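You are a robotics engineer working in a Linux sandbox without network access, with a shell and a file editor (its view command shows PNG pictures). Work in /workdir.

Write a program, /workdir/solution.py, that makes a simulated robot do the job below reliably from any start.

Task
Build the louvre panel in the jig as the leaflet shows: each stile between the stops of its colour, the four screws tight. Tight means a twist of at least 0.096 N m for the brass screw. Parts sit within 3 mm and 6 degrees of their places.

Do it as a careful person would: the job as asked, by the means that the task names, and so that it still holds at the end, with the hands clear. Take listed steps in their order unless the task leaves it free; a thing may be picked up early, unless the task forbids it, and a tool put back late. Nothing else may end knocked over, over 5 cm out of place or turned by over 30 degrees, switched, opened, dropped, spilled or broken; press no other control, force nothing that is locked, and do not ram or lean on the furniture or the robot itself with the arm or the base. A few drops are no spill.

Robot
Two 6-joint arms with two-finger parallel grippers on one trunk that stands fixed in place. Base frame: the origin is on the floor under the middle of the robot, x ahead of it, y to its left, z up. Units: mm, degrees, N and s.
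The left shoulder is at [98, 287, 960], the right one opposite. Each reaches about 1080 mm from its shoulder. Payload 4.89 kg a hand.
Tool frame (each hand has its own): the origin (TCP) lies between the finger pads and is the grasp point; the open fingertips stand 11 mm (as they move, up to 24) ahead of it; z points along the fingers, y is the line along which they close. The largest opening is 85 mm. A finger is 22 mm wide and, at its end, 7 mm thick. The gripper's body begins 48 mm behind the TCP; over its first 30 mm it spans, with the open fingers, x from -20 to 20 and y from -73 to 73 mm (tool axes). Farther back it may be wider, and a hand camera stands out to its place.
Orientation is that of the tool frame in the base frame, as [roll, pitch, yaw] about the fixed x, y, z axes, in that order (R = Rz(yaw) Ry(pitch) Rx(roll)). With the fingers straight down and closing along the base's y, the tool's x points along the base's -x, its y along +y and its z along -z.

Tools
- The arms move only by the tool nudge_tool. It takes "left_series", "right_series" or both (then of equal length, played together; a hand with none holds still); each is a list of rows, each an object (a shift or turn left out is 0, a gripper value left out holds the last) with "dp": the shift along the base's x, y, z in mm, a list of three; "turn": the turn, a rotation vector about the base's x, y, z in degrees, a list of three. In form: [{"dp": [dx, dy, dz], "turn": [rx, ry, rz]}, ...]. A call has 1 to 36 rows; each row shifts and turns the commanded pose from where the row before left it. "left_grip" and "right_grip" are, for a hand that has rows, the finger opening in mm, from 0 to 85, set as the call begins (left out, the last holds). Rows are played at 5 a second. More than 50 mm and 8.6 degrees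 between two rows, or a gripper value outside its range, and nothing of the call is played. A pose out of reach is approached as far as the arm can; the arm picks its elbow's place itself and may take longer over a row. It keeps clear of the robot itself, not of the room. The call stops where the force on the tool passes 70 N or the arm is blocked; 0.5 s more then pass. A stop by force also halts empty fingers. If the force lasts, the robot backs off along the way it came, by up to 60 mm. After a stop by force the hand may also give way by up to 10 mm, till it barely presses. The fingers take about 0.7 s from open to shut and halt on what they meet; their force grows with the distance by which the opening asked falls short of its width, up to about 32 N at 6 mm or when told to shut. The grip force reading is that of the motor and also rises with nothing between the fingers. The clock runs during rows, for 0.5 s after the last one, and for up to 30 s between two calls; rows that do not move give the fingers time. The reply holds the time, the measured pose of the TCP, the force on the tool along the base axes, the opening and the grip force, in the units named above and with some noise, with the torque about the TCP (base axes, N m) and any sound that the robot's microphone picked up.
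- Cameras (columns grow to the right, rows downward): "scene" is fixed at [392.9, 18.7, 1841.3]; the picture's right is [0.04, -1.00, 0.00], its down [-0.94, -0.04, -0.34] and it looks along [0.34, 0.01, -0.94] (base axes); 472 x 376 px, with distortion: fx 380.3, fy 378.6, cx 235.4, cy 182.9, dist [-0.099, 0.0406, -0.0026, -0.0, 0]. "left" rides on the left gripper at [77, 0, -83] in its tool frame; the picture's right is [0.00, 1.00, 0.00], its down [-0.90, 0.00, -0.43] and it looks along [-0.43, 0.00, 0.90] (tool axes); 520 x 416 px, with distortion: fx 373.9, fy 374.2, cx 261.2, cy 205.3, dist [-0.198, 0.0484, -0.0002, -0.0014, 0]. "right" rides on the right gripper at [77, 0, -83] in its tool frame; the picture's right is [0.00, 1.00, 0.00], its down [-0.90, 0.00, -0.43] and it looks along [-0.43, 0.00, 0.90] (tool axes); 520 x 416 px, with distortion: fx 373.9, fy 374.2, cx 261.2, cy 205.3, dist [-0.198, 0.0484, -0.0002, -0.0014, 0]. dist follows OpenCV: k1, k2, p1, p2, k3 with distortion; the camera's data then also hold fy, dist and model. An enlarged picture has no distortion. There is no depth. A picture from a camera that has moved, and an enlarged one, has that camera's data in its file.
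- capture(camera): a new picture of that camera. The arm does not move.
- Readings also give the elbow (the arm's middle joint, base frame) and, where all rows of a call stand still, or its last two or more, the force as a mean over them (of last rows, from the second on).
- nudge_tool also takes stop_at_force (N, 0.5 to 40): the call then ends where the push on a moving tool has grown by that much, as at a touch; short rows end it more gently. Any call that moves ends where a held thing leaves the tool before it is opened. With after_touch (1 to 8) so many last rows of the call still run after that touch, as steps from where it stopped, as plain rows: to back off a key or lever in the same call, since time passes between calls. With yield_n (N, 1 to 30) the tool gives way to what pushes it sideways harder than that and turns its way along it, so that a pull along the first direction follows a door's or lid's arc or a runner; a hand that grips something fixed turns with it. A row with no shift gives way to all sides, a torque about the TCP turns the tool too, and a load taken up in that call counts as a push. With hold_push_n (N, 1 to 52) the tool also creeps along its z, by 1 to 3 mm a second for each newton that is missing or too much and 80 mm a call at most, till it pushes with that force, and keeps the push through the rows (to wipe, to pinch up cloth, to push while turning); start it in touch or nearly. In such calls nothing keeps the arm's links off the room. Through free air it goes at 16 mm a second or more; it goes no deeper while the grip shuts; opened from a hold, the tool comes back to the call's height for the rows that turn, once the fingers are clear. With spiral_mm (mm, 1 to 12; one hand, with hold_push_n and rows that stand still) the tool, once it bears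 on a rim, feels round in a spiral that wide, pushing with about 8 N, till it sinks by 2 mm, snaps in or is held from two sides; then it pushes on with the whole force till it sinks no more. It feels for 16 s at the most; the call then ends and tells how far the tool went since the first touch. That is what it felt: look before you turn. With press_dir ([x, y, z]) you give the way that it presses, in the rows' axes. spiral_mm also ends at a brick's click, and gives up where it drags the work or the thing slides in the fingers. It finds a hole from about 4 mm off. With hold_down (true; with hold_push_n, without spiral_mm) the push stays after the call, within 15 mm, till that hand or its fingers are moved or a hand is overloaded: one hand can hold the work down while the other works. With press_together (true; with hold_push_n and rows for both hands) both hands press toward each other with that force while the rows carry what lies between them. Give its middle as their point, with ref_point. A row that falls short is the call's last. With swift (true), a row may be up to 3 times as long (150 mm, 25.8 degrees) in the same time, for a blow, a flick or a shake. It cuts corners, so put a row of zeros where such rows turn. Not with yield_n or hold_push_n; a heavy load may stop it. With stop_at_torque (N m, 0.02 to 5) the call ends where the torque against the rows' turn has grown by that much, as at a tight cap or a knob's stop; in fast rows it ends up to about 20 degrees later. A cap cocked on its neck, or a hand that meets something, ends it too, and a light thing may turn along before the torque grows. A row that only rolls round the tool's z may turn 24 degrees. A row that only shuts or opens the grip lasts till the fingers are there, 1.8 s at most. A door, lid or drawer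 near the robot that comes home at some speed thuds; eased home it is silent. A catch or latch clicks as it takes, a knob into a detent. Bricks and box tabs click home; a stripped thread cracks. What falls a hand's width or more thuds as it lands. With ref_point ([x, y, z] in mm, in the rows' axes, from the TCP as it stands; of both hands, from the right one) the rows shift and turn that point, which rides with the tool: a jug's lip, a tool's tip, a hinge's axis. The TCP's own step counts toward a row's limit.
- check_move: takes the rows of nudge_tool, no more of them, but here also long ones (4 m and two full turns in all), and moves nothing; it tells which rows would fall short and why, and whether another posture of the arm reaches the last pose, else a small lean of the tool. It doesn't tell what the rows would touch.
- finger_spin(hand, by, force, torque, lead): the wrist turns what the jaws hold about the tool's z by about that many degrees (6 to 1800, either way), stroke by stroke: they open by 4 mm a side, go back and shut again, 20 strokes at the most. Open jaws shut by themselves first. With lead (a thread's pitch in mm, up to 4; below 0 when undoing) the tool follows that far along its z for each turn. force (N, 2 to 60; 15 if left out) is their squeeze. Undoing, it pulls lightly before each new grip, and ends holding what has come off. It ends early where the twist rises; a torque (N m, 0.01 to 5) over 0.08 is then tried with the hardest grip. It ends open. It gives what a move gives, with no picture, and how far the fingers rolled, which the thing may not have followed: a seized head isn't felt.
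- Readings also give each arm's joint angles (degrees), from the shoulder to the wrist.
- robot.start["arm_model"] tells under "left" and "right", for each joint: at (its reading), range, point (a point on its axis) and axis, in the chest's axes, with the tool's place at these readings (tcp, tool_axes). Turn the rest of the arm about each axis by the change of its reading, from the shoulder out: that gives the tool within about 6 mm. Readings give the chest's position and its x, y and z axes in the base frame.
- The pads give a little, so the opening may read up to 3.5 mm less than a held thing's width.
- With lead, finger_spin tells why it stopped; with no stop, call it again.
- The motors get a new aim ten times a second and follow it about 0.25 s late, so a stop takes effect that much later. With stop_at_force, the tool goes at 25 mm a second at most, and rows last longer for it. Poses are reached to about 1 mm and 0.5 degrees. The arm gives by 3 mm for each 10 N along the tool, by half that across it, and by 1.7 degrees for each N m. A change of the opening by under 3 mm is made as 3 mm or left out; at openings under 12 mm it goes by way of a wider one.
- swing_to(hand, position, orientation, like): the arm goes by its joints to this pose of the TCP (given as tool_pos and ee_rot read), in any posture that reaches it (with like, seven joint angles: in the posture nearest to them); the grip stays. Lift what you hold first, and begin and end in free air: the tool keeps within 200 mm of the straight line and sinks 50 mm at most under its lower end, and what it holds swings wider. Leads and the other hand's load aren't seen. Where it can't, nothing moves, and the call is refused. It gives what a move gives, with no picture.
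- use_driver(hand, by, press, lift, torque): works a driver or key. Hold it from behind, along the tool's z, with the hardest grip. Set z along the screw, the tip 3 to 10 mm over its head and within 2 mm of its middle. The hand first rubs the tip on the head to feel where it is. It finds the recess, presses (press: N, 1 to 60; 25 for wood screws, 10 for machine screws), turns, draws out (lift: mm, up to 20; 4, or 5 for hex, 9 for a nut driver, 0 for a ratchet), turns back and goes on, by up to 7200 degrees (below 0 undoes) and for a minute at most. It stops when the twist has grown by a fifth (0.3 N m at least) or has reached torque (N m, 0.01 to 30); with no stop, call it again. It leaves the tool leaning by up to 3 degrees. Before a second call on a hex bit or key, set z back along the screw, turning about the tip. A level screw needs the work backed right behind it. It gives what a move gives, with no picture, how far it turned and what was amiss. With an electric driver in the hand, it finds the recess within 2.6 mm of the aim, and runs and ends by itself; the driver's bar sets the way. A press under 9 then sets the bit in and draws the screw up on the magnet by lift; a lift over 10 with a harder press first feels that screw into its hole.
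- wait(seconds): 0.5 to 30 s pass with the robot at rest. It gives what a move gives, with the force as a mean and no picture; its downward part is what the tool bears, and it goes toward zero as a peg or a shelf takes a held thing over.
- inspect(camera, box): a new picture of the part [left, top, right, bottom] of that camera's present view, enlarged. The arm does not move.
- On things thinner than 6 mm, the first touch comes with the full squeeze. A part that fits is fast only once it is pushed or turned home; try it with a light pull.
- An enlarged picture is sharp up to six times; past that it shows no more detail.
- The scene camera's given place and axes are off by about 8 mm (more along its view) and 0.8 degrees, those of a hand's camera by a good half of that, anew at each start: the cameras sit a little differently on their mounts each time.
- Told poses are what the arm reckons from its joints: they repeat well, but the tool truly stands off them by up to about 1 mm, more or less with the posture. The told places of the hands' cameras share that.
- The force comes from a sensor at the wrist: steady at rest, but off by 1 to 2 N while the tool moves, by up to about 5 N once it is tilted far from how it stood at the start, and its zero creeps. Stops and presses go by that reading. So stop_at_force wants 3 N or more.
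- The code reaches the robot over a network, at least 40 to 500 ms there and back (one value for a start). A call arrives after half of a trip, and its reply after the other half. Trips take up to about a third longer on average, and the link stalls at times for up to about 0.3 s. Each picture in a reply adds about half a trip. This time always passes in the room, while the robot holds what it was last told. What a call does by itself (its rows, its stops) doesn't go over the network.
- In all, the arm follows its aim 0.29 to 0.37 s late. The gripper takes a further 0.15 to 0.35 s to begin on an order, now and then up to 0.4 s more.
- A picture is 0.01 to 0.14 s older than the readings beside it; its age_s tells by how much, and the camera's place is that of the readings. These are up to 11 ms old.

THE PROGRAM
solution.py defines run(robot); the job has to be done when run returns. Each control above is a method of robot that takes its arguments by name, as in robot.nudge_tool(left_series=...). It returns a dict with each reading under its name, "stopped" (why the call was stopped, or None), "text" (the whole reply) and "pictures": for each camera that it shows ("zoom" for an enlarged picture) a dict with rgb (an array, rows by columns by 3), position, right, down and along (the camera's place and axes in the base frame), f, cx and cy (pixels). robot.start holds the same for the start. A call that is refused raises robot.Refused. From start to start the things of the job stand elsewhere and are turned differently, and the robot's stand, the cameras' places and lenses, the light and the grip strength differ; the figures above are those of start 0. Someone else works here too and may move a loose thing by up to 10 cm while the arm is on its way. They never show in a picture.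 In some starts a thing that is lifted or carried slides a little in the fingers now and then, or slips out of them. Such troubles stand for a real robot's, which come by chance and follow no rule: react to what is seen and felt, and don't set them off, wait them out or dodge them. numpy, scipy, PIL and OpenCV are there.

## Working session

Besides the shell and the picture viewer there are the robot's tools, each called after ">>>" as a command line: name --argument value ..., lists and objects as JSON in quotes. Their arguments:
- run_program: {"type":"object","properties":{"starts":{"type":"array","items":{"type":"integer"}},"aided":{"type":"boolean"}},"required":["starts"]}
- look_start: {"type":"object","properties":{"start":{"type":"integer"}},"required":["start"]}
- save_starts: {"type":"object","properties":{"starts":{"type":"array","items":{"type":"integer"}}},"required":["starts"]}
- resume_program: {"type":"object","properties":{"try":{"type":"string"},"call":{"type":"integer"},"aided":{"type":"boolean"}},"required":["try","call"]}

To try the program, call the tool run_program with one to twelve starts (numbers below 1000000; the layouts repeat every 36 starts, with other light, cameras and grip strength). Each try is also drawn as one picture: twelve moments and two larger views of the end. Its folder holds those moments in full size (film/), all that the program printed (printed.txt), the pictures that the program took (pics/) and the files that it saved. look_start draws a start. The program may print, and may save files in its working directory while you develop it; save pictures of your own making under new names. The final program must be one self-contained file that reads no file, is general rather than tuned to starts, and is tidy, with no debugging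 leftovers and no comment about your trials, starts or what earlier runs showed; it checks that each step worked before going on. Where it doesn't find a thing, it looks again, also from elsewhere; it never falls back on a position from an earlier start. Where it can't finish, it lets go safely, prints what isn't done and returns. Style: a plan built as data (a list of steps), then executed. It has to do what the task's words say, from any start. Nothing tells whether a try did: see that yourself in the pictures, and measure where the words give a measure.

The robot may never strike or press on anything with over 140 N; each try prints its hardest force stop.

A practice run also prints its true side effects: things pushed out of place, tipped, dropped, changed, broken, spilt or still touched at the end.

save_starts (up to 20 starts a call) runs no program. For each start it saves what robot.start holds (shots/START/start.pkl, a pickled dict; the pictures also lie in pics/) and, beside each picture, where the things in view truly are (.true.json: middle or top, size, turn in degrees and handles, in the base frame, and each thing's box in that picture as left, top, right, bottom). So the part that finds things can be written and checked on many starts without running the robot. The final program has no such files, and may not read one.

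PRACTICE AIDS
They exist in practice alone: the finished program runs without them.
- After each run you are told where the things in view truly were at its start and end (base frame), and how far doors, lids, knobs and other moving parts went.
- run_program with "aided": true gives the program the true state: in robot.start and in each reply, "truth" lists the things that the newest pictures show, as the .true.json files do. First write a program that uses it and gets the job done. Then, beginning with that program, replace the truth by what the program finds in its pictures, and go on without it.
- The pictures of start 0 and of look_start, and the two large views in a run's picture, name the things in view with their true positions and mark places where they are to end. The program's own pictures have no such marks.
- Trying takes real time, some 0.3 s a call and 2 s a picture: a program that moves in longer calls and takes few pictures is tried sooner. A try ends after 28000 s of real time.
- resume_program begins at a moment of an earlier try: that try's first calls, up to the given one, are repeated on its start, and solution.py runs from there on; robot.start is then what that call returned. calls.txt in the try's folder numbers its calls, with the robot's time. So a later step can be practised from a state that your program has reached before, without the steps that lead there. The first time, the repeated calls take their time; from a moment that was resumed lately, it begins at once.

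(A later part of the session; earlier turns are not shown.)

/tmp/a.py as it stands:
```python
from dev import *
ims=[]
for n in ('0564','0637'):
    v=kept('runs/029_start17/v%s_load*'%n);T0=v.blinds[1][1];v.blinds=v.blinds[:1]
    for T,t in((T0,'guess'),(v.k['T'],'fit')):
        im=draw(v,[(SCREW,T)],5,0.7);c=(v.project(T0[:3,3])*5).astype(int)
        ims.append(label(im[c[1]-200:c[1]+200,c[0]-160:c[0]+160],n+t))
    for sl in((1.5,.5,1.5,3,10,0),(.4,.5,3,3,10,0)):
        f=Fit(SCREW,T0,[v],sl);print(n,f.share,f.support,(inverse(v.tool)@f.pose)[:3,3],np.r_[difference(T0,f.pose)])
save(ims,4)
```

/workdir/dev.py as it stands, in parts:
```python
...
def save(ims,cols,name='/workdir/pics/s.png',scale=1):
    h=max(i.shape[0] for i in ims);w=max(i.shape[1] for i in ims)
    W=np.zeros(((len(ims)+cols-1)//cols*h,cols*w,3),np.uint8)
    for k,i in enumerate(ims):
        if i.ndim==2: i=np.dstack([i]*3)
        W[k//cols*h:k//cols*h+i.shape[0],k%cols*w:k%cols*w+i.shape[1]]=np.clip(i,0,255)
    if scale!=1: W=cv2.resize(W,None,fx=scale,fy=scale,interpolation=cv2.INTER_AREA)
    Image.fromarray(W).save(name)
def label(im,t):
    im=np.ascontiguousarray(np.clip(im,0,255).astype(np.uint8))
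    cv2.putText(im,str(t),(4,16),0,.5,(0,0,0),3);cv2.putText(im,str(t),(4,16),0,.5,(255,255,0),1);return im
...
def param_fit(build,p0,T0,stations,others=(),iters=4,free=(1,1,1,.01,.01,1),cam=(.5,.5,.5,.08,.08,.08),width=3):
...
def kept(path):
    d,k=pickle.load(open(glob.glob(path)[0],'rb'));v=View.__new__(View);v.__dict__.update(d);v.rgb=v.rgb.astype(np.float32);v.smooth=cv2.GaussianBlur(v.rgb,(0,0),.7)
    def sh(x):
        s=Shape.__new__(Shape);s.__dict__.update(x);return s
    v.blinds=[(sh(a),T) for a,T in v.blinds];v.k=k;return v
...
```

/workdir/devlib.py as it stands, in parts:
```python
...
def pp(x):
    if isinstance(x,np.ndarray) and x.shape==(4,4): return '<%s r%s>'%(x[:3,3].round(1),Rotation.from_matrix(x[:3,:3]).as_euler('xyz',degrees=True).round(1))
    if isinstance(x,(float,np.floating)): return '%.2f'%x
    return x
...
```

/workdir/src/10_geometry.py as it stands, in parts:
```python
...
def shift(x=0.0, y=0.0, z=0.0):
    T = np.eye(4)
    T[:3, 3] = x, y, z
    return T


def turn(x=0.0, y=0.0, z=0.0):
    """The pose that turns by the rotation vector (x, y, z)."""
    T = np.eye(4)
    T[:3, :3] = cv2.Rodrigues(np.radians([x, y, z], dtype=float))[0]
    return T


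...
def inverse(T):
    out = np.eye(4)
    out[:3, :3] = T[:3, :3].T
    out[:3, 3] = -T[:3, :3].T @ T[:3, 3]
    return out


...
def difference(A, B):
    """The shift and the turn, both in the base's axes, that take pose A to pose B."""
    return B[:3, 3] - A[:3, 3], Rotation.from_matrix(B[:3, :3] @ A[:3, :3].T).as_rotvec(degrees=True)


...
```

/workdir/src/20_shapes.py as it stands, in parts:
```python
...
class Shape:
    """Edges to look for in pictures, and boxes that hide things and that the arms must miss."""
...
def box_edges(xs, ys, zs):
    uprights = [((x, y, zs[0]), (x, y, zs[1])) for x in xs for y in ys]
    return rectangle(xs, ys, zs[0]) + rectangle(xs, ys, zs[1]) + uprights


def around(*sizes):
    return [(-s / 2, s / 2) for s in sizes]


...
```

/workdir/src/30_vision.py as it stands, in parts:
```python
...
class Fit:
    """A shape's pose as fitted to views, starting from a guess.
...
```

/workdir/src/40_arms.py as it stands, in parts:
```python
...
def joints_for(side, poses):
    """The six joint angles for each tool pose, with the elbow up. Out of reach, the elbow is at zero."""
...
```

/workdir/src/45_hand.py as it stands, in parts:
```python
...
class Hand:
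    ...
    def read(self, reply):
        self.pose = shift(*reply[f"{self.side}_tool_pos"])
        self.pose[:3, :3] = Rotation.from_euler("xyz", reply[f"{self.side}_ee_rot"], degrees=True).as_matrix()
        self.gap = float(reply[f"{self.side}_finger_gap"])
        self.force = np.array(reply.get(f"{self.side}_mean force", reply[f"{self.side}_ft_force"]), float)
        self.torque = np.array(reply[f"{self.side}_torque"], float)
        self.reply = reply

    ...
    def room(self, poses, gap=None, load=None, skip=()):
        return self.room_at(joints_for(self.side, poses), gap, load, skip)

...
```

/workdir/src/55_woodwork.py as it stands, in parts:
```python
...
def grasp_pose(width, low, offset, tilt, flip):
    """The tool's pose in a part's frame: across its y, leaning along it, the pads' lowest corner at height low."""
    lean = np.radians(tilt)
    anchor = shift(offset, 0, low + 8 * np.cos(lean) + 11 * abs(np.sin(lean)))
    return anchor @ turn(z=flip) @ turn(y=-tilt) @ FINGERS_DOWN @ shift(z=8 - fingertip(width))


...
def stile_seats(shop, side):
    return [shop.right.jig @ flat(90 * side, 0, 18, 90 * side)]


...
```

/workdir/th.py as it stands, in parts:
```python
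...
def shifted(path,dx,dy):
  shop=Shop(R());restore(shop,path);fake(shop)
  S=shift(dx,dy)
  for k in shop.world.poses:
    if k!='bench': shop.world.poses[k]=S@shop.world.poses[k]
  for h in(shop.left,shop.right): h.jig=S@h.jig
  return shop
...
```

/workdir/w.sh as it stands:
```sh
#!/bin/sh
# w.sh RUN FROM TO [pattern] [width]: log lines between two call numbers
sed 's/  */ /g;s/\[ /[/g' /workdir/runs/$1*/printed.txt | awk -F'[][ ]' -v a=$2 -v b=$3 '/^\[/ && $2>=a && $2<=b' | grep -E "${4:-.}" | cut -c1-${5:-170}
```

View /workdir/pics/s.png

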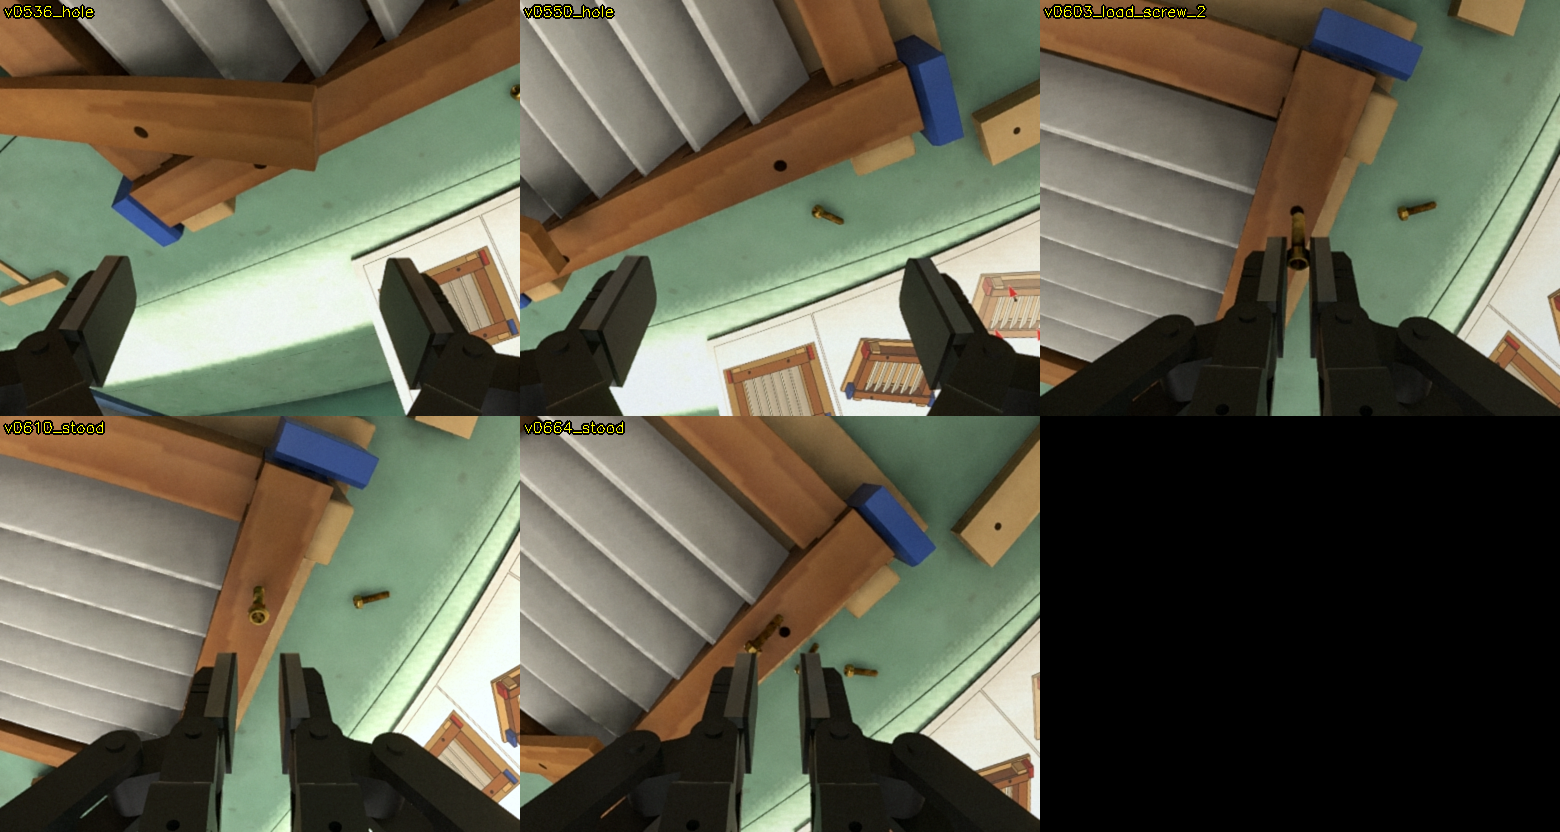

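```bash
cd /workdir && echo $PYTHONPATH; cat > x.sh <<'E'
#!/bin/sh
# runs python from stdin with the dev helpers
cd /workdir; (echo "from dev import *"; cat) > /workdir/_x.py; python3 _x.py
E
chmod +x x.sh; tail -n +2 /tmp/a.py | ./x.sh
```

```text
0564 0.8783662530758769 0.7167399535523763 [ 5.92  0.18 29.28] [ 0.14 -0.25  0.13 -0.47 -1.07  0.  ]
0564 0.8781410516007784 0.7163301141749304 [ 6.11  0.18 28.97] [ 0.05 -0.    0.37 -0.64 -1.17  0.  ]
0637 0.7934808656270065 0.5722838313949957 [ 5.64  0.06 29.64] [-0.12  0.67 -0.36  3.67  1.25  0.02]
0637 0.8564391954148695 0.688061091939596 [ 5.    0.01 29.65] [ 0.27  0.17 -0.26 -0.71 -1.5  -0.01]
```

View /workdir/pics/s.png

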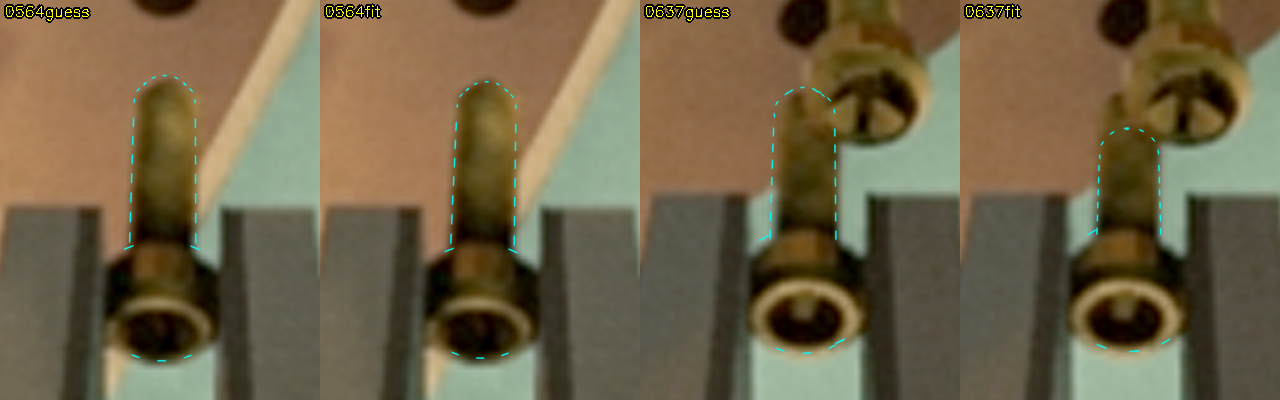

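```bash
cd /workdir && ./x.sh <<'E'
ims=[]
for s in (25,21,17,32,9,14):
    f=glob.glob('shots/%d/pics/*scene*.png'%s)[0];im=np.array(Image.open(f).convert('RGB'));ims.append(label(im,s))
save(ims,3)
E
./w.sh 029_start25 60 130 'found|grasp|TROUBLE' 150 | head -30
```

```text
[64 127] found red stile <[840.9 -165.4 758.4] r[0. -0. -3.9]>
[64 127] found blue stile <[832.1 -221.1 758.3] r[-0. 0. -179.3]>
[64 127] found rail 1 <[829. -441.1 757.9] r[-0. -0. -0.3]>
[64 127] found rail 2 <[780.4 -572.5 757.8] r[-0. -0. 61.8]>
[64 127] found bead 1 <[832.7 -296.1 754.4] r[-0.1 0.1 4.2]>
[64 127] found bead 2 <[837. -357.8 754.2] r[-0. -0. 4.2]>
[68 140] grasp red stile 0.03 30.00 40.00 <[-0. 0. 16.7] r[180. 0. 180.]>
[95 200] grasp blue stile 100.00
[95 200] TROUBLE lay the blue stile there is no way to grip the blue stile None None
[106 220] found blue stile <[831.8 -221.4 758.1] r[0. 0. -179.3]>
[106 220] found rail 1 <[828.9 -441.3 758.4] r[0. 0. -0.3]>
[106 220] found rail 2 <[780.3 -573.1 757.2] r[-0. -0. 61.8]>
[106 220] found bead 1 <[832.5 -296.3 754.2] r[-0.1 -0.1 4.2]>
[106 220] found bead 2 <[837. -358. 754.1] r[0.1 0. 4.2]>
[109 229] grasp blue stile 100.00
[109 229] TROUBLE lay the blue stile there is no way to grip the blue stile None None
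[120 249] found blue stile <[832.1 -220.9 757.9] r[0. 0.1 -179.3]>
[120 249] found rail 1 <[828.8 -440.9 758.3] r[0. 0. -0.3]>
[120 249] found rail 2 <[780.3 -572.2 758.7] r[-0.1 0. 61.7]>
[120 249] found bead 1 <[833. -295.8 754.2] r[-0.2 -0. 4.1]>
[120 249] found bead 2 <[837.7 -357.8 753.6] r[-0.2 0.2 4.1]>
[123 259] grasp blue stile 100.00
[123 259] TROUBLE lay the blue stile there is no way to grip the blue stile None None
```

View /workdir/pics/s.png

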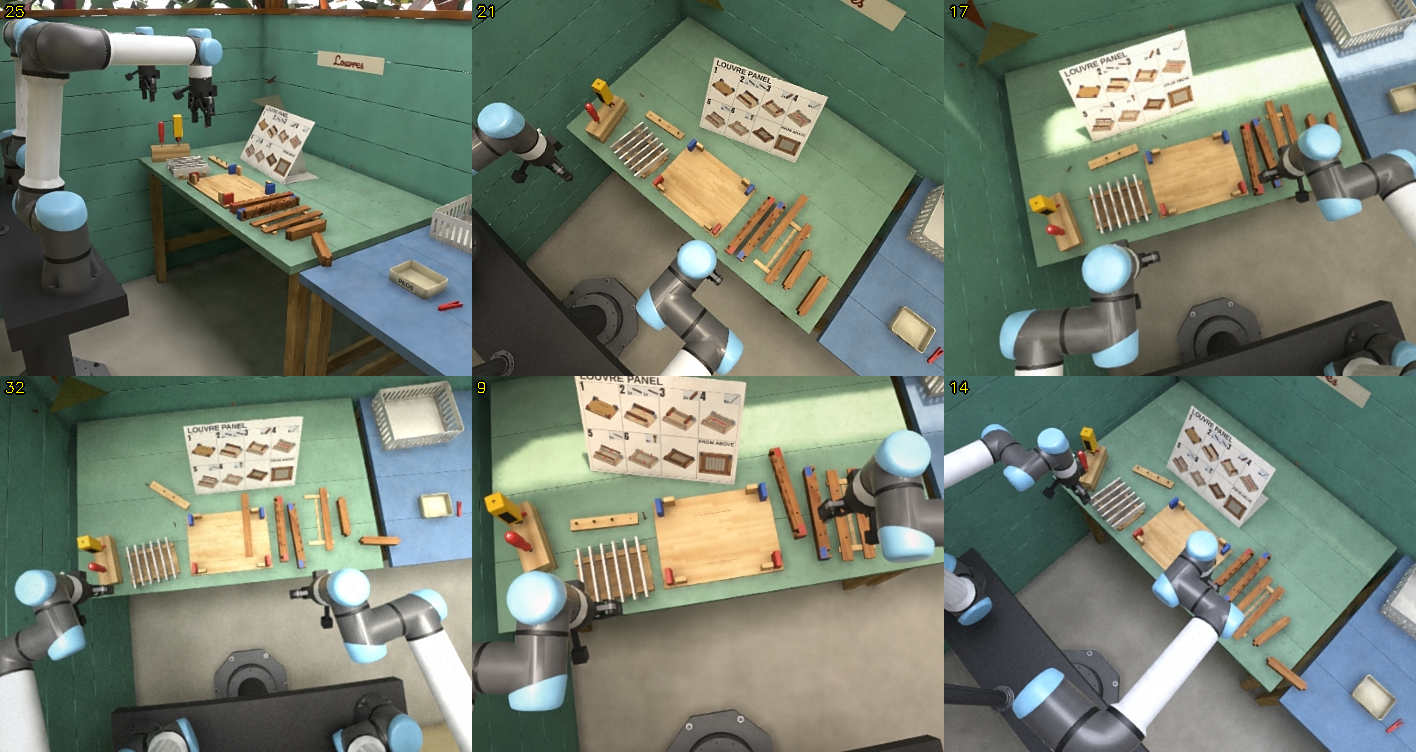

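```bash
cd /workdir && cat > y.sh <<'E'
#!/bin/sh
# runs python from stdin with the offline planner
cd /workdir; (echo "exec(open('/workdir/th.py').read().split('import copy')[0])"; cat) > /workdir/_y.py; python3 _y.py
E
chmod +x y.sh; ./y.sh <<'E'
shop=shifted('/workdir/runs/029_start25/ck_04.pkl',0,0);h=shop.right;name='blue stile'
seat=stile_seats(shop,1)[0];T=shop.world.poses[name];print(pp(seat),pp(T))
for flip in(0,180):
  for tilt in range(-40,41,8):
    G=np.array([grasp_pose(30,18-d,o,tilt,flip) for d in(25,12) for o in(-43,0,43)])
    print(flip,tilt,h.room(seat@G,34,skip=(name,'other hand')).round(),h.room(T@G,35,skip=(name,'other hand')).round(),joints_for('right',seat@G[1])[0].round(),joints_for('right',T@G[1])[0].round())
E
```

```text
<[917.6  49.7 770. ] r[ 0.   0.  90.1]> <[ 832.1 -221.1  758.3] r[  -0.     0.  -179.3]>
0 -40 [-99. -99. -99. -99. -99. -99.] [-99. -99. -99. -99. -99. -99.] [ 29.  87.   0.  65. 124. -54.] [   6.   51.   95.  187.   93. -176.]
0 -32 [-99. -99. -99. -99. -99. -99.] [-99. -99. -99. -99. -99. -99.] [ 28.  86.   0.  70. 118. -58.] [   6.   49.   92.  173.   93. -176.]
0 -24 [-99. -99. -99. -99. -99. -99.] [-99. -99. -99. -99. -99. -99.] [ 26.  86.   0.  75. 111. -62.] [   5.   49.   87.  160.   92. -176.]
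0 -16 [-99. -99. -99. -99. -99. -99.] [-99. -99. -99. -99. -99. -99.] [ 25.  85.   0.  79. 105. -65.] [   5.   49.   81.  147.   91. -176.]
0 -8 [-99. -99. -99. -99. -99. -99.] [-99. -99. -99. -99. -99. -99.] [ 23.  85.   0.  82.  97. -67.] [   5.   51.   74.  133.   91. -176.]
0 0 [-99. -99. -99. -99. -99. -99.] [-99. -99. -99. -99. -99. -99.] [ 21.  85.   0.  85.  90. -69.] [   5.   54.   65.  119.   90. -176.]
0 8 [-99. -99. -99. -99. -99. -99.] [-99. -99. -99. -99. -99. -99.] [ 19.  86.   0.  88.  82. -71.] [   5.   58.   55.  105.   89. -176.]
0 16 [-99. -99. -99. -99. -99. -99.] [-99. -99. -99. -99. -99. -99.] [ 17.  86.   0.  91.  75. -73.] [   4.   64.   42.   90.   89. -176.]
0 24 [ 13. -99. -99.  26. -99. -99.] [-99. -99. -99. -99. -99. -99.] [ 15.  87.   0.  94.  67. -74.] [   4.   74.   22.   72.   89. -177.]
0 32 [ 13.  10. -99.  26.  23. -99.] [-99. -99. -99. -99. -99. -99.] [ 13.  82.  13. 103.  59. -75.] [   4.   85.    0.   53.   88. -177.]
0 40 [  7.  -9. -99.  16.   4. -99.] [-99. -99. -99. -99. -99. -99.] [ 11.  79.  22. 111.  51. -76.] [   4.   86.    0.   46.   88. -177.]
180 -40 [ 13.  13. -99.  21.  26. -99.] [-99. -99. -99. -99. -99. -99.] [ 11.  79.  22. 111.  51. 104.] [ 4. 86.  0. 46. 88.  3.]
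180 -32 [ 13.  13. -99.  26.  26. -99.] [-99. -99.  13. -99. -99.  26.] [ 13.  82.  13. 103.  59. 105.] [ 4. 85.  0. 53. 88.  3.]
180 -24 [ 13. -99. -99.  26. -99. -99.] [-99.  13.  13. -99.  26.  26.] [ 15.  87.   0.  94.  67. 106.] [ 4. 74. 22. 72. 89.  3.]
180 -16 [-99. -99. -99. -99. -99. -99.] [13. 13. 13. 26. 26. 26.] [ 17.  86.   0.  91.  75. 107.] [ 4. 64. 42. 90. 89.  4.]
180 -8 [-99. -99. -99. -99. -99. -99.] [12. 12. 12. 25. 25. 25.] [ 19.  86.   0.  88.  82. 109.] [  5.  58.  55. 105.  89.   4.]
180 0 [-99. -99. -99. -99. -99. -99.] [12. 12. 12. 25. 25. 25.] [ 21.  85.   0.  85.  90. 111.] [  5.  54.  65. 119.  90.   4.]
180 8 [-99. -99. -99. -99. -99. -99.] [12. 12. 12. 25. 25. 25.] [ 23.  85.   0.  82.  97. 113.] [  5.  51.  74. 133.  91.   4.]
180 16 [-99. -99. -99. -99. -99. -99.] [13. 13. 13. 26. 26. 26.] [ 25.  85.   0.  79. 105. 115.] [  5.  49.  81. 147.  91.   4.]
180 24 [-99. -99. -99. -99. -99. -99.] [13. 13. 13. 26. 26. 26.] [ 26.  86.   0.  75. 111. 118.] [  5.  49.  87. 160.  92.   4.]
180 32 [-99. -99. -99. -99. -99. -99.] [13. 13. 13. 26. 26. 26.] [ 28.  86.   0.  70. 118. 122.] [  6.  49.  92. 173.  93.   4.]
180 40 [-99. -99. -99. -99. -99. -99.] [13. 13. 13. 26. 26. 26.] [ 29.  87.   0.  65. 124. 126.] [  6.  51.  95. 187.  93.   4.]
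```

```bash
cd /workdir
./x.sh <<'E'
def build(L,t,h):
    b=around(L,t,h);return Shape(box_edges(*b),[b],7.)
for run in('029_start22','029_start17','028_start32'):
  pre=sorted(glob.glob('runs/%s/v*pre_slat*'%run));hov=sorted(glob.glob('runs/%s/v*hover_slat*'%run))
  for a,b in list(zip(pre,hov))[-2:]:
    A,B=kept(a),kept(b)
    param_fit(build,dict(L=169,t=7,h=38),B.k['T'],[[A],[B]],free=(1,1,1,1,.3,1))
for f in sorted(glob.glob('runs/029_start22/v*watch*'))[:8]:
    v=kept(f);v.blinds=[b for b in v.blinds if b[0].size[0]<160]
    param_fit(build,dict(L=169,t=7,h=38),v.k['T'],[[v]],free=(3,.3,3,1,3,1))
E
./w.sh 029_start22 0 999 'watch|sight|slid|taken' 130 | head -40
```

```text
L=168.79(1.00) t=6.66(0.11) h=36.90(0.84) | pose [737.12 165.51 767.38] 5.27 res 0.17
L=168.71(1.00) t=6.63(0.11) h=37.64(0.85) | pose [740.24 133.59 766.91] 5.3 res 0.17
L=169.00(0.99) t=6.85(0.11) h=36.70(0.86) | pose [743.97 159.21 767.31] 1.66 res 0.16
L=168.56(0.99) t=6.86(0.11) h=37.50(0.85) | pose [743.15 190.97 767.04] 1.63 res 0.14
L=169.46(1.01) t=6.87(0.11) h=37.18(0.82) | pose [712.52 412.01 767.24] 8.79 res 0.12
L=168.68(1.01) t=6.76(0.12) h=37.20(0.81) | pose [731.27 285.42 767.47] 8.75 res 0.2
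L=173.01(1.10) t=6.88(0.26) h=37.77(0.80) | pose [ 763.14 -119.17  873.62] 90.8 res 0.05
L=169.20(0.86) t=6.95(1.88) h=37.39(0.24) | pose [778.24 -72.01 822.11] -0.28 res 0.08
L=173.11(1.11) t=6.90(0.26) h=37.74(0.81) | pose [ 763.33 -118.64  873.53] 90.75 res 0.07
L=169.23(0.86) t=6.91(1.88) h=37.45(0.24) | pose [ 778.44 -102.61  822.27] -0.17 res 0.09
L=169.18(0.85) t=6.98(1.88) h=37.39(0.24) | pose [777.48 -91.59 811.46] -0.19 res 0.08
L=173.03(1.11) t=6.88(0.26) h=37.79(0.82) | pose [ 763.52 -118.13  874.6 ] 91.08 res 0.05
L=169.24(0.86) t=6.88(1.88) h=37.47(0.24) | pose [ 778.77 -134.33  823.14] 0.2 res 0.09
L=169.27(0.86) t=6.94(1.88) h=37.55(0.24) | pose [ 777.99 -122.9   810.82] -0.25 res 0.13
[208 437] watch 0.99 0.95 [-0.12 -5.12 -4.17 -0.51 -0.07 0.14]
[212 447] taken over 7.30 [-2.09 -0.14 1.23] [0. 0.09 0.18] [-1.27 0.15 -0.37 -0.36 -0.27 0.26]
[219 466] watch 0.92 0.91 [0.61 0.19 5.9 -0.07 -0.31 0.05]
[221 468] sight [1.43 4.96 -0.31] 0.70 [-0. 0.8 -0. -0. -0. -0.28] -0.25
[224 475] slid False 11.26 [1. -0.9 0.9] [-0.12 0.12 0.07]
[234 496] DONE 7 slide in slat 1 tries 0 cpu 22.52
[250 530] watch 0.99 0.95 [0.51 -4.62 -4.41 -0.55 -0.16 0.19]
[256 543] taken over 7.30 [-2.92 0.16 1.44] [-0.03 0.1 0.2 ] [-1.72 0.65 -0.04 0.16 0.27 0.11]
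[263 563] watch 0.92 0.90 [0.32 0.49 5.74 -0.06 0.23 0.02]
[265 565] sight [1.2 4.62 0.23] 0.13 [-0. 0.26 0. -0. 0. -0.12] -0.13
[270 574] slid True 36.28 [1.4 -1.6 0.9] [-0.04 0.01 0.03]
[274 579] watch 0.93 0.92 [-0.69 0.75 1.82 0.17 -0.08 -0. ]
[276 581] sight [0.16 0.99 -0.08] 0.75 [-0. 0.81 -0. -0. -0. -0.32] 0.12
[278 587] slid False 12.21 [1.2 -0.4 0.6] [-0.06 0.12 0.12]
[288 608] DONE 8 slide in slat 2 tries 0 cpu 23.84
[304 642] watch 0.97 0.79 [-0.19 -4.79 -4.67 -0.51 -0.04 0.18]
[307 650] taken over 7.30 [-3.09 -0.48 1.39] [0.08 0.08 0.16] [-1.92 0.17 -0.17 -0.21 0.37 0.38]
[314 671] watch 0.99 0.98 [0.71 1.23 5.83 -0.07 -0.06 0.13]
[316 673] sight [1.09 4.96 -0.06] 0.17 [-0. 0.31 0. 0. 0. -0.17] -0.30
[320 680] slid True 37.22 [0.7 -0.7 0.6] [-0.11 0.03 0.07]
[324 686] watch 1.00 1.00 [-0.45 0.89 0.83 0.18 -0. 0.06]
[326 688] sight [0.2 -0.15 -0. ] 0.54 [-0. 0.67 0. -0. 0. -0.29] 0.02
[328 694] slid False 12.23 [0.3 0.4 3.5] [-0.14 0.21 -0.06]
[338 715] DONE 9 slide in slat 3 tries 0 cpu 24.99
[354 749] watch 0.93 0.85 [0.21 -3.95 -4.29 -0.54 -0.15 0.27]
[360 762] taken over 7.30 [-2.55 0.55 1.41] [-0.11 0.18 0.15] [-1.03 0.29 -0.09 0.06 -0.11 0.37]
[367 782] watch 1.00 1.00 [0.13 -0.44 5.28 -0.08 -0.2 0.07]
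[369 784] sight [0.86 4.3 -0.2 ] 0.73 [-0. 0.61 0. -0. 0. -0.19] -0.14
[372 792] slid False 11.56 [1.3 -1. 1. ] [-0.04 0.19 0.01]
[382 814] DONE 10 slide in slat 4 tries 0 cpu 26.01
[400 850] watch 0.98 0.98 [0.76 -1.63 -1.03 -1.09 -0.74 0.67]
[405 862] taken over 7.30 [0.61 0.36 1.47] [-0.07 0.14 -0.17] [-0.69 0.36 0.09 0.06 -0.4 -0.15]
[412 881] watch 1.00 1.00 [-1.09 -0.69 1.62 0.05 0.57 0.01]
[414 883] sight [-0.22 0.72 0.57] 0.63 [-0. 0.53 0. -0. 0. -0.15] -0.19
[417 890] slid False 20.83 [1.5 1. 2. ] [-0.07 0.1 0.14]
[427 912] DONE 11 slide in slat 5 tries 0 cpu 26.89
[444 947] watch 0.98 0.95 [-0.25 -5.21 -4.52 -0.59 -0.25 0.22]
[448 958] taken over 7.30 [-3.54 0.45 1.55] [0. 0.07 0.29] [-1.02 0.45 0.13 -0.31 0.46 0.15]
[455 978] watch 1.00 1.00 [1.08 0.32 5.67 -0.07 -0.12 0.09]
[457 980] sight [2.07 4.93 -0.12] 0.57 [-0. 0.72 0. -0. 0. -0.28] -0.04
```

```bash
cd /workdir && ./x.sh <<'E'
b=around(169,6.8,37.4);S=Shape(box_edges(*b),[b],7.)
for run in('029_start22','029_start17','028_start32'):
  for f in sorted(glob.glob('runs/%s/v*load_slat*'%run))[:7]:
    v=kept(f);H=inverse(v.tool)@v.blinds[1][1];v.blinds=v.blinds[:1]
    s=np.sign(H[1,1]);p=np.degrees(np.arctan2(H[0,2],H[2,2]));C=shift(H[0,3],0,H[2,3])@turn(y=p)@turn(z=0 if s>0 else 180)
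    F=Fit(S,v.tool@C,[v],(0,.5,0,0,0,.3))
    print(f[5:24],np.r_[difference(C,H)][[1,3,5]],'%.2f'%F.share,np.r_[difference(C,inverse(v.tool)@F.pose)][[1,5]],'old final',np.r_[difference(C,inverse(v.tool)@v.k['T'])][[1,5]])
E
./w.sh 029_start17 0 446 'slid|slat at' 100 | head -30;  ./w.sh 028_start32 0 999 'slid|slat at' 100 | head -20
```

```text
029_start22/v0221_l [-1.29 -0.26  0.26] 0.83 [0.14 0.05] old final [-0.49  0.54]
029_start22/v0265_l [-1.88  0.27  0.11] 0.63 [0.16 0.06] old final [-1.62  0.23]
029_start22/v0276_l [-1.61  0.27  0.23] 0.80 [ 0.16 -0.  ] old final [-0.8   0.55]
029_start22/v0316_l [-2.25  0.38  0.39] 0.60 [0.15 0.06] old final [-1.94  0.56]
029_start22/v0326_l [-1.94  0.37  0.56] 0.72 [0.17 0.02] old final [-1.27  0.85]
029_start22/v0369_l [-1.16 -0.1   0.37] 0.70 [0.15 0.04] old final [-0.55  0.56]
029_start22/v0414_l [-0.42 -0.4  -0.15] 0.63 [0.15 0.03] old final [0.1  0.01]
029_start17/v0210_l [-1.12  0.29  0.63] 0.56 [0.13 0.04] old final [-0.9   0.67]
029_start17/v0219_l [-0.89  0.29  0.67] 0.66 [0.11 0.03] old final [-0.81  0.62]
029_start17/v0260_l [-1.64  0.06  0.19] 0.60 [0.1  0.06] old final [-0.82  0.56]
029_start17/v0303_l [-0.37 -0.09  0.02] 0.75 [0.06 0.08] old final [-0.11  0.14]
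029_start17/v0346_l [-0.29  0.13 -0.15] 0.65 [0.1  0.05] old final [-0.02  0.01]
029_start17/v0389_l [-0.17  0.14 -0.14] 0.65 [0.09 0.06] old final [-0.01  0.01]
029_start17/v0433_l [-0.49  0.16  0.2 ] 0.77 [0.14 0.01] old final [-0.3   0.26]
028_start32/v0219_l [-1.25  0.2   0.19] 0.86 [0.3  0.08] old final [-0.97  0.5 ]
028_start32/v0260_l [-1.02  0.25  0.1 ] 0.74 [0.26 0.02] old final [-0.77  0.34]
028_start32/v0265_l [-0.77  0.46  0.33] 0.57 [ 0.24 -0.03] old final [-0.67  0.41]
028_start32/v0302_l [-0.84 -0.03  0.18] 0.75 [0.23 0.02] old final [-0.66  0.35]
028_start32/v0307_l [-0.66  0.16  0.35] 0.71 [0.23 0.01] old final [-0.57  0.42]
028_start32/v0312_l [-0.57  0.28  0.42] 0.67 [0.23 0.  ] old final [-0.5   0.46]
028_start32/v0348_l [-0.8   0.16  0.12] 0.83 [0.28 0.09] old final [-0.59  0.31]
[212 413] slat at 0 0 12 <[0.3 0.1 54.1] r[0.1 -0.1 -0.1]>
[213 416] slid True 36.75 [0.3 -0.3 0.3] [0. 0.04 0.01]
[221 425] slat at 0 -0.80 12 <[0.4 -0.6 54.5] r[-0.1 -0. -0.1]>
[222 429] slid False 11.84 [0.1 0. 1.2] [0.09 0.1 -0.06]
[232 449] DONE 7 slide in slat 1 tries 0 cpu 15.44
[262 512] slat at 0 0 12 <[-0.3 0.3 53.7] r[-0.1 0. -0.1]>
[263 516] slid False 12.96 [0.2 -0.5 -1.7] [-0.03 0.17 -0.07]
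[273 535] DONE 8 slide in slat 2 tries 0 cpu 16.33
[305 600] slat at 0 0 12 <[0.3 -0.5 54.1] r[-0. -0.2 -0.2]>
[306 604] slid True 17.20 [0.2 0.4 -0.1] [0. 0.03 0.02]
[316 625] DONE 9 slide in slat 3 tries 0 cpu 17.23
[350 692] slat at 0 0 13 <[0.2 -0.2 54.4] r[0.3 -0.2 0.1]>
[351 696] slid False 13.90 [-0.8 0.8 1.8] [0.03 -0.01 -0.06]
[361 716] DONE 10 slide in slat 4 tries 0 cpu 18.46
[392 780] slat at 0 0 22 <[0.3 0.6 54. ] r[-0.1 -0.1 -0. ]>
[393 783] slid False 20.88 [0. -0.6 -0.2] [0.07 0.01 -0.01]
[403 804] DONE 11 slide in slat 5 tries 0 cpu 19.27
[435 869] slat at 0 0 29 <[-0.5 0.3 54.3] r[-0.1 0.2 0.2]>
[436 872] slid False 28.75 [-1.2 -0.3 -0.6] [-0.01 0.05 -0.05]
[446 893] DONE 12 slide in slat 6 tries 0 cpu 20.12
[221 468] slat at 0 0 12 <[-0.4 -0.4 54.2] r[0.1 -0.1 -0.3]>
[222 472] slid False 10.89 [-2.6 1.2 2.3] [-0.33 -0.22 -0.32]
[231 489] DONE 7 slide in slat 1 tries 0 cpu 21.99
[261 552] slat at 0 0 12 <[0.5 -0.6 53.6] r[-0.3 0. -0.1]>
[262 555] slid True 36.77 [-3.2 1.8 2.3] [-0.4 -0.22 -0.29]
[266 560] slat at 0 -0.80 12 <[-0.1 -0.5 53.5] r[0.2 0.2 -0.1]>
[267 564] slid False 13.32 [-2.5 0.7 3. ] [-0.49 -0.21 -0.39]
[276 581] DONE 8 slide in slat 2 tries 0 cpu 22.76
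[303 641] slat at 0 0 12 <[0.2 -0.5 53.8] r[-0.3 0. 0.2]>
[304 644] slid True 32.40 [-2.8 2. 2.2] [-0.42 -0.2 -0.36]
[308 650] slat at 0 -0.80 12 <[0.1 -0.3 54. ] r[0.1 0.1 0.1]>
[309 653] slid True 32.32 [-3.2 1.3 2. ] [-0.34 -0.25 -0.43]
[313 658] slat at 1 0 12 <[1.1 0.1 53.5] r[0. -0.3 0.1]>
[314 662] slid False 12.11 [-2.7 1.4 2.4] [-0.45 -0.2 -0.36]
[323 679] DONE 9 slide in slat 3 tries 0 cpu 23.77
[349 738] slat at 0 0 12 <[-0.2 -0.1 53.7] r[-0.3 -0.1 0.2]>
[350 742] slid False 13.27 [-2.7 1.4 2.1] [-0.34 -0.25 -0.36]
[359 760] DONE 10 slide in slat 4 tries 0 cpu 24.41
[389 823] slat at 0 0 12 <[0.2 -0.1 53.5] r[-0.1 -0.1 0.1]>
[390 827] slid False 12.30 [-2.8 0.8 2.7] [-0.47 -0.22 -0.39]
```

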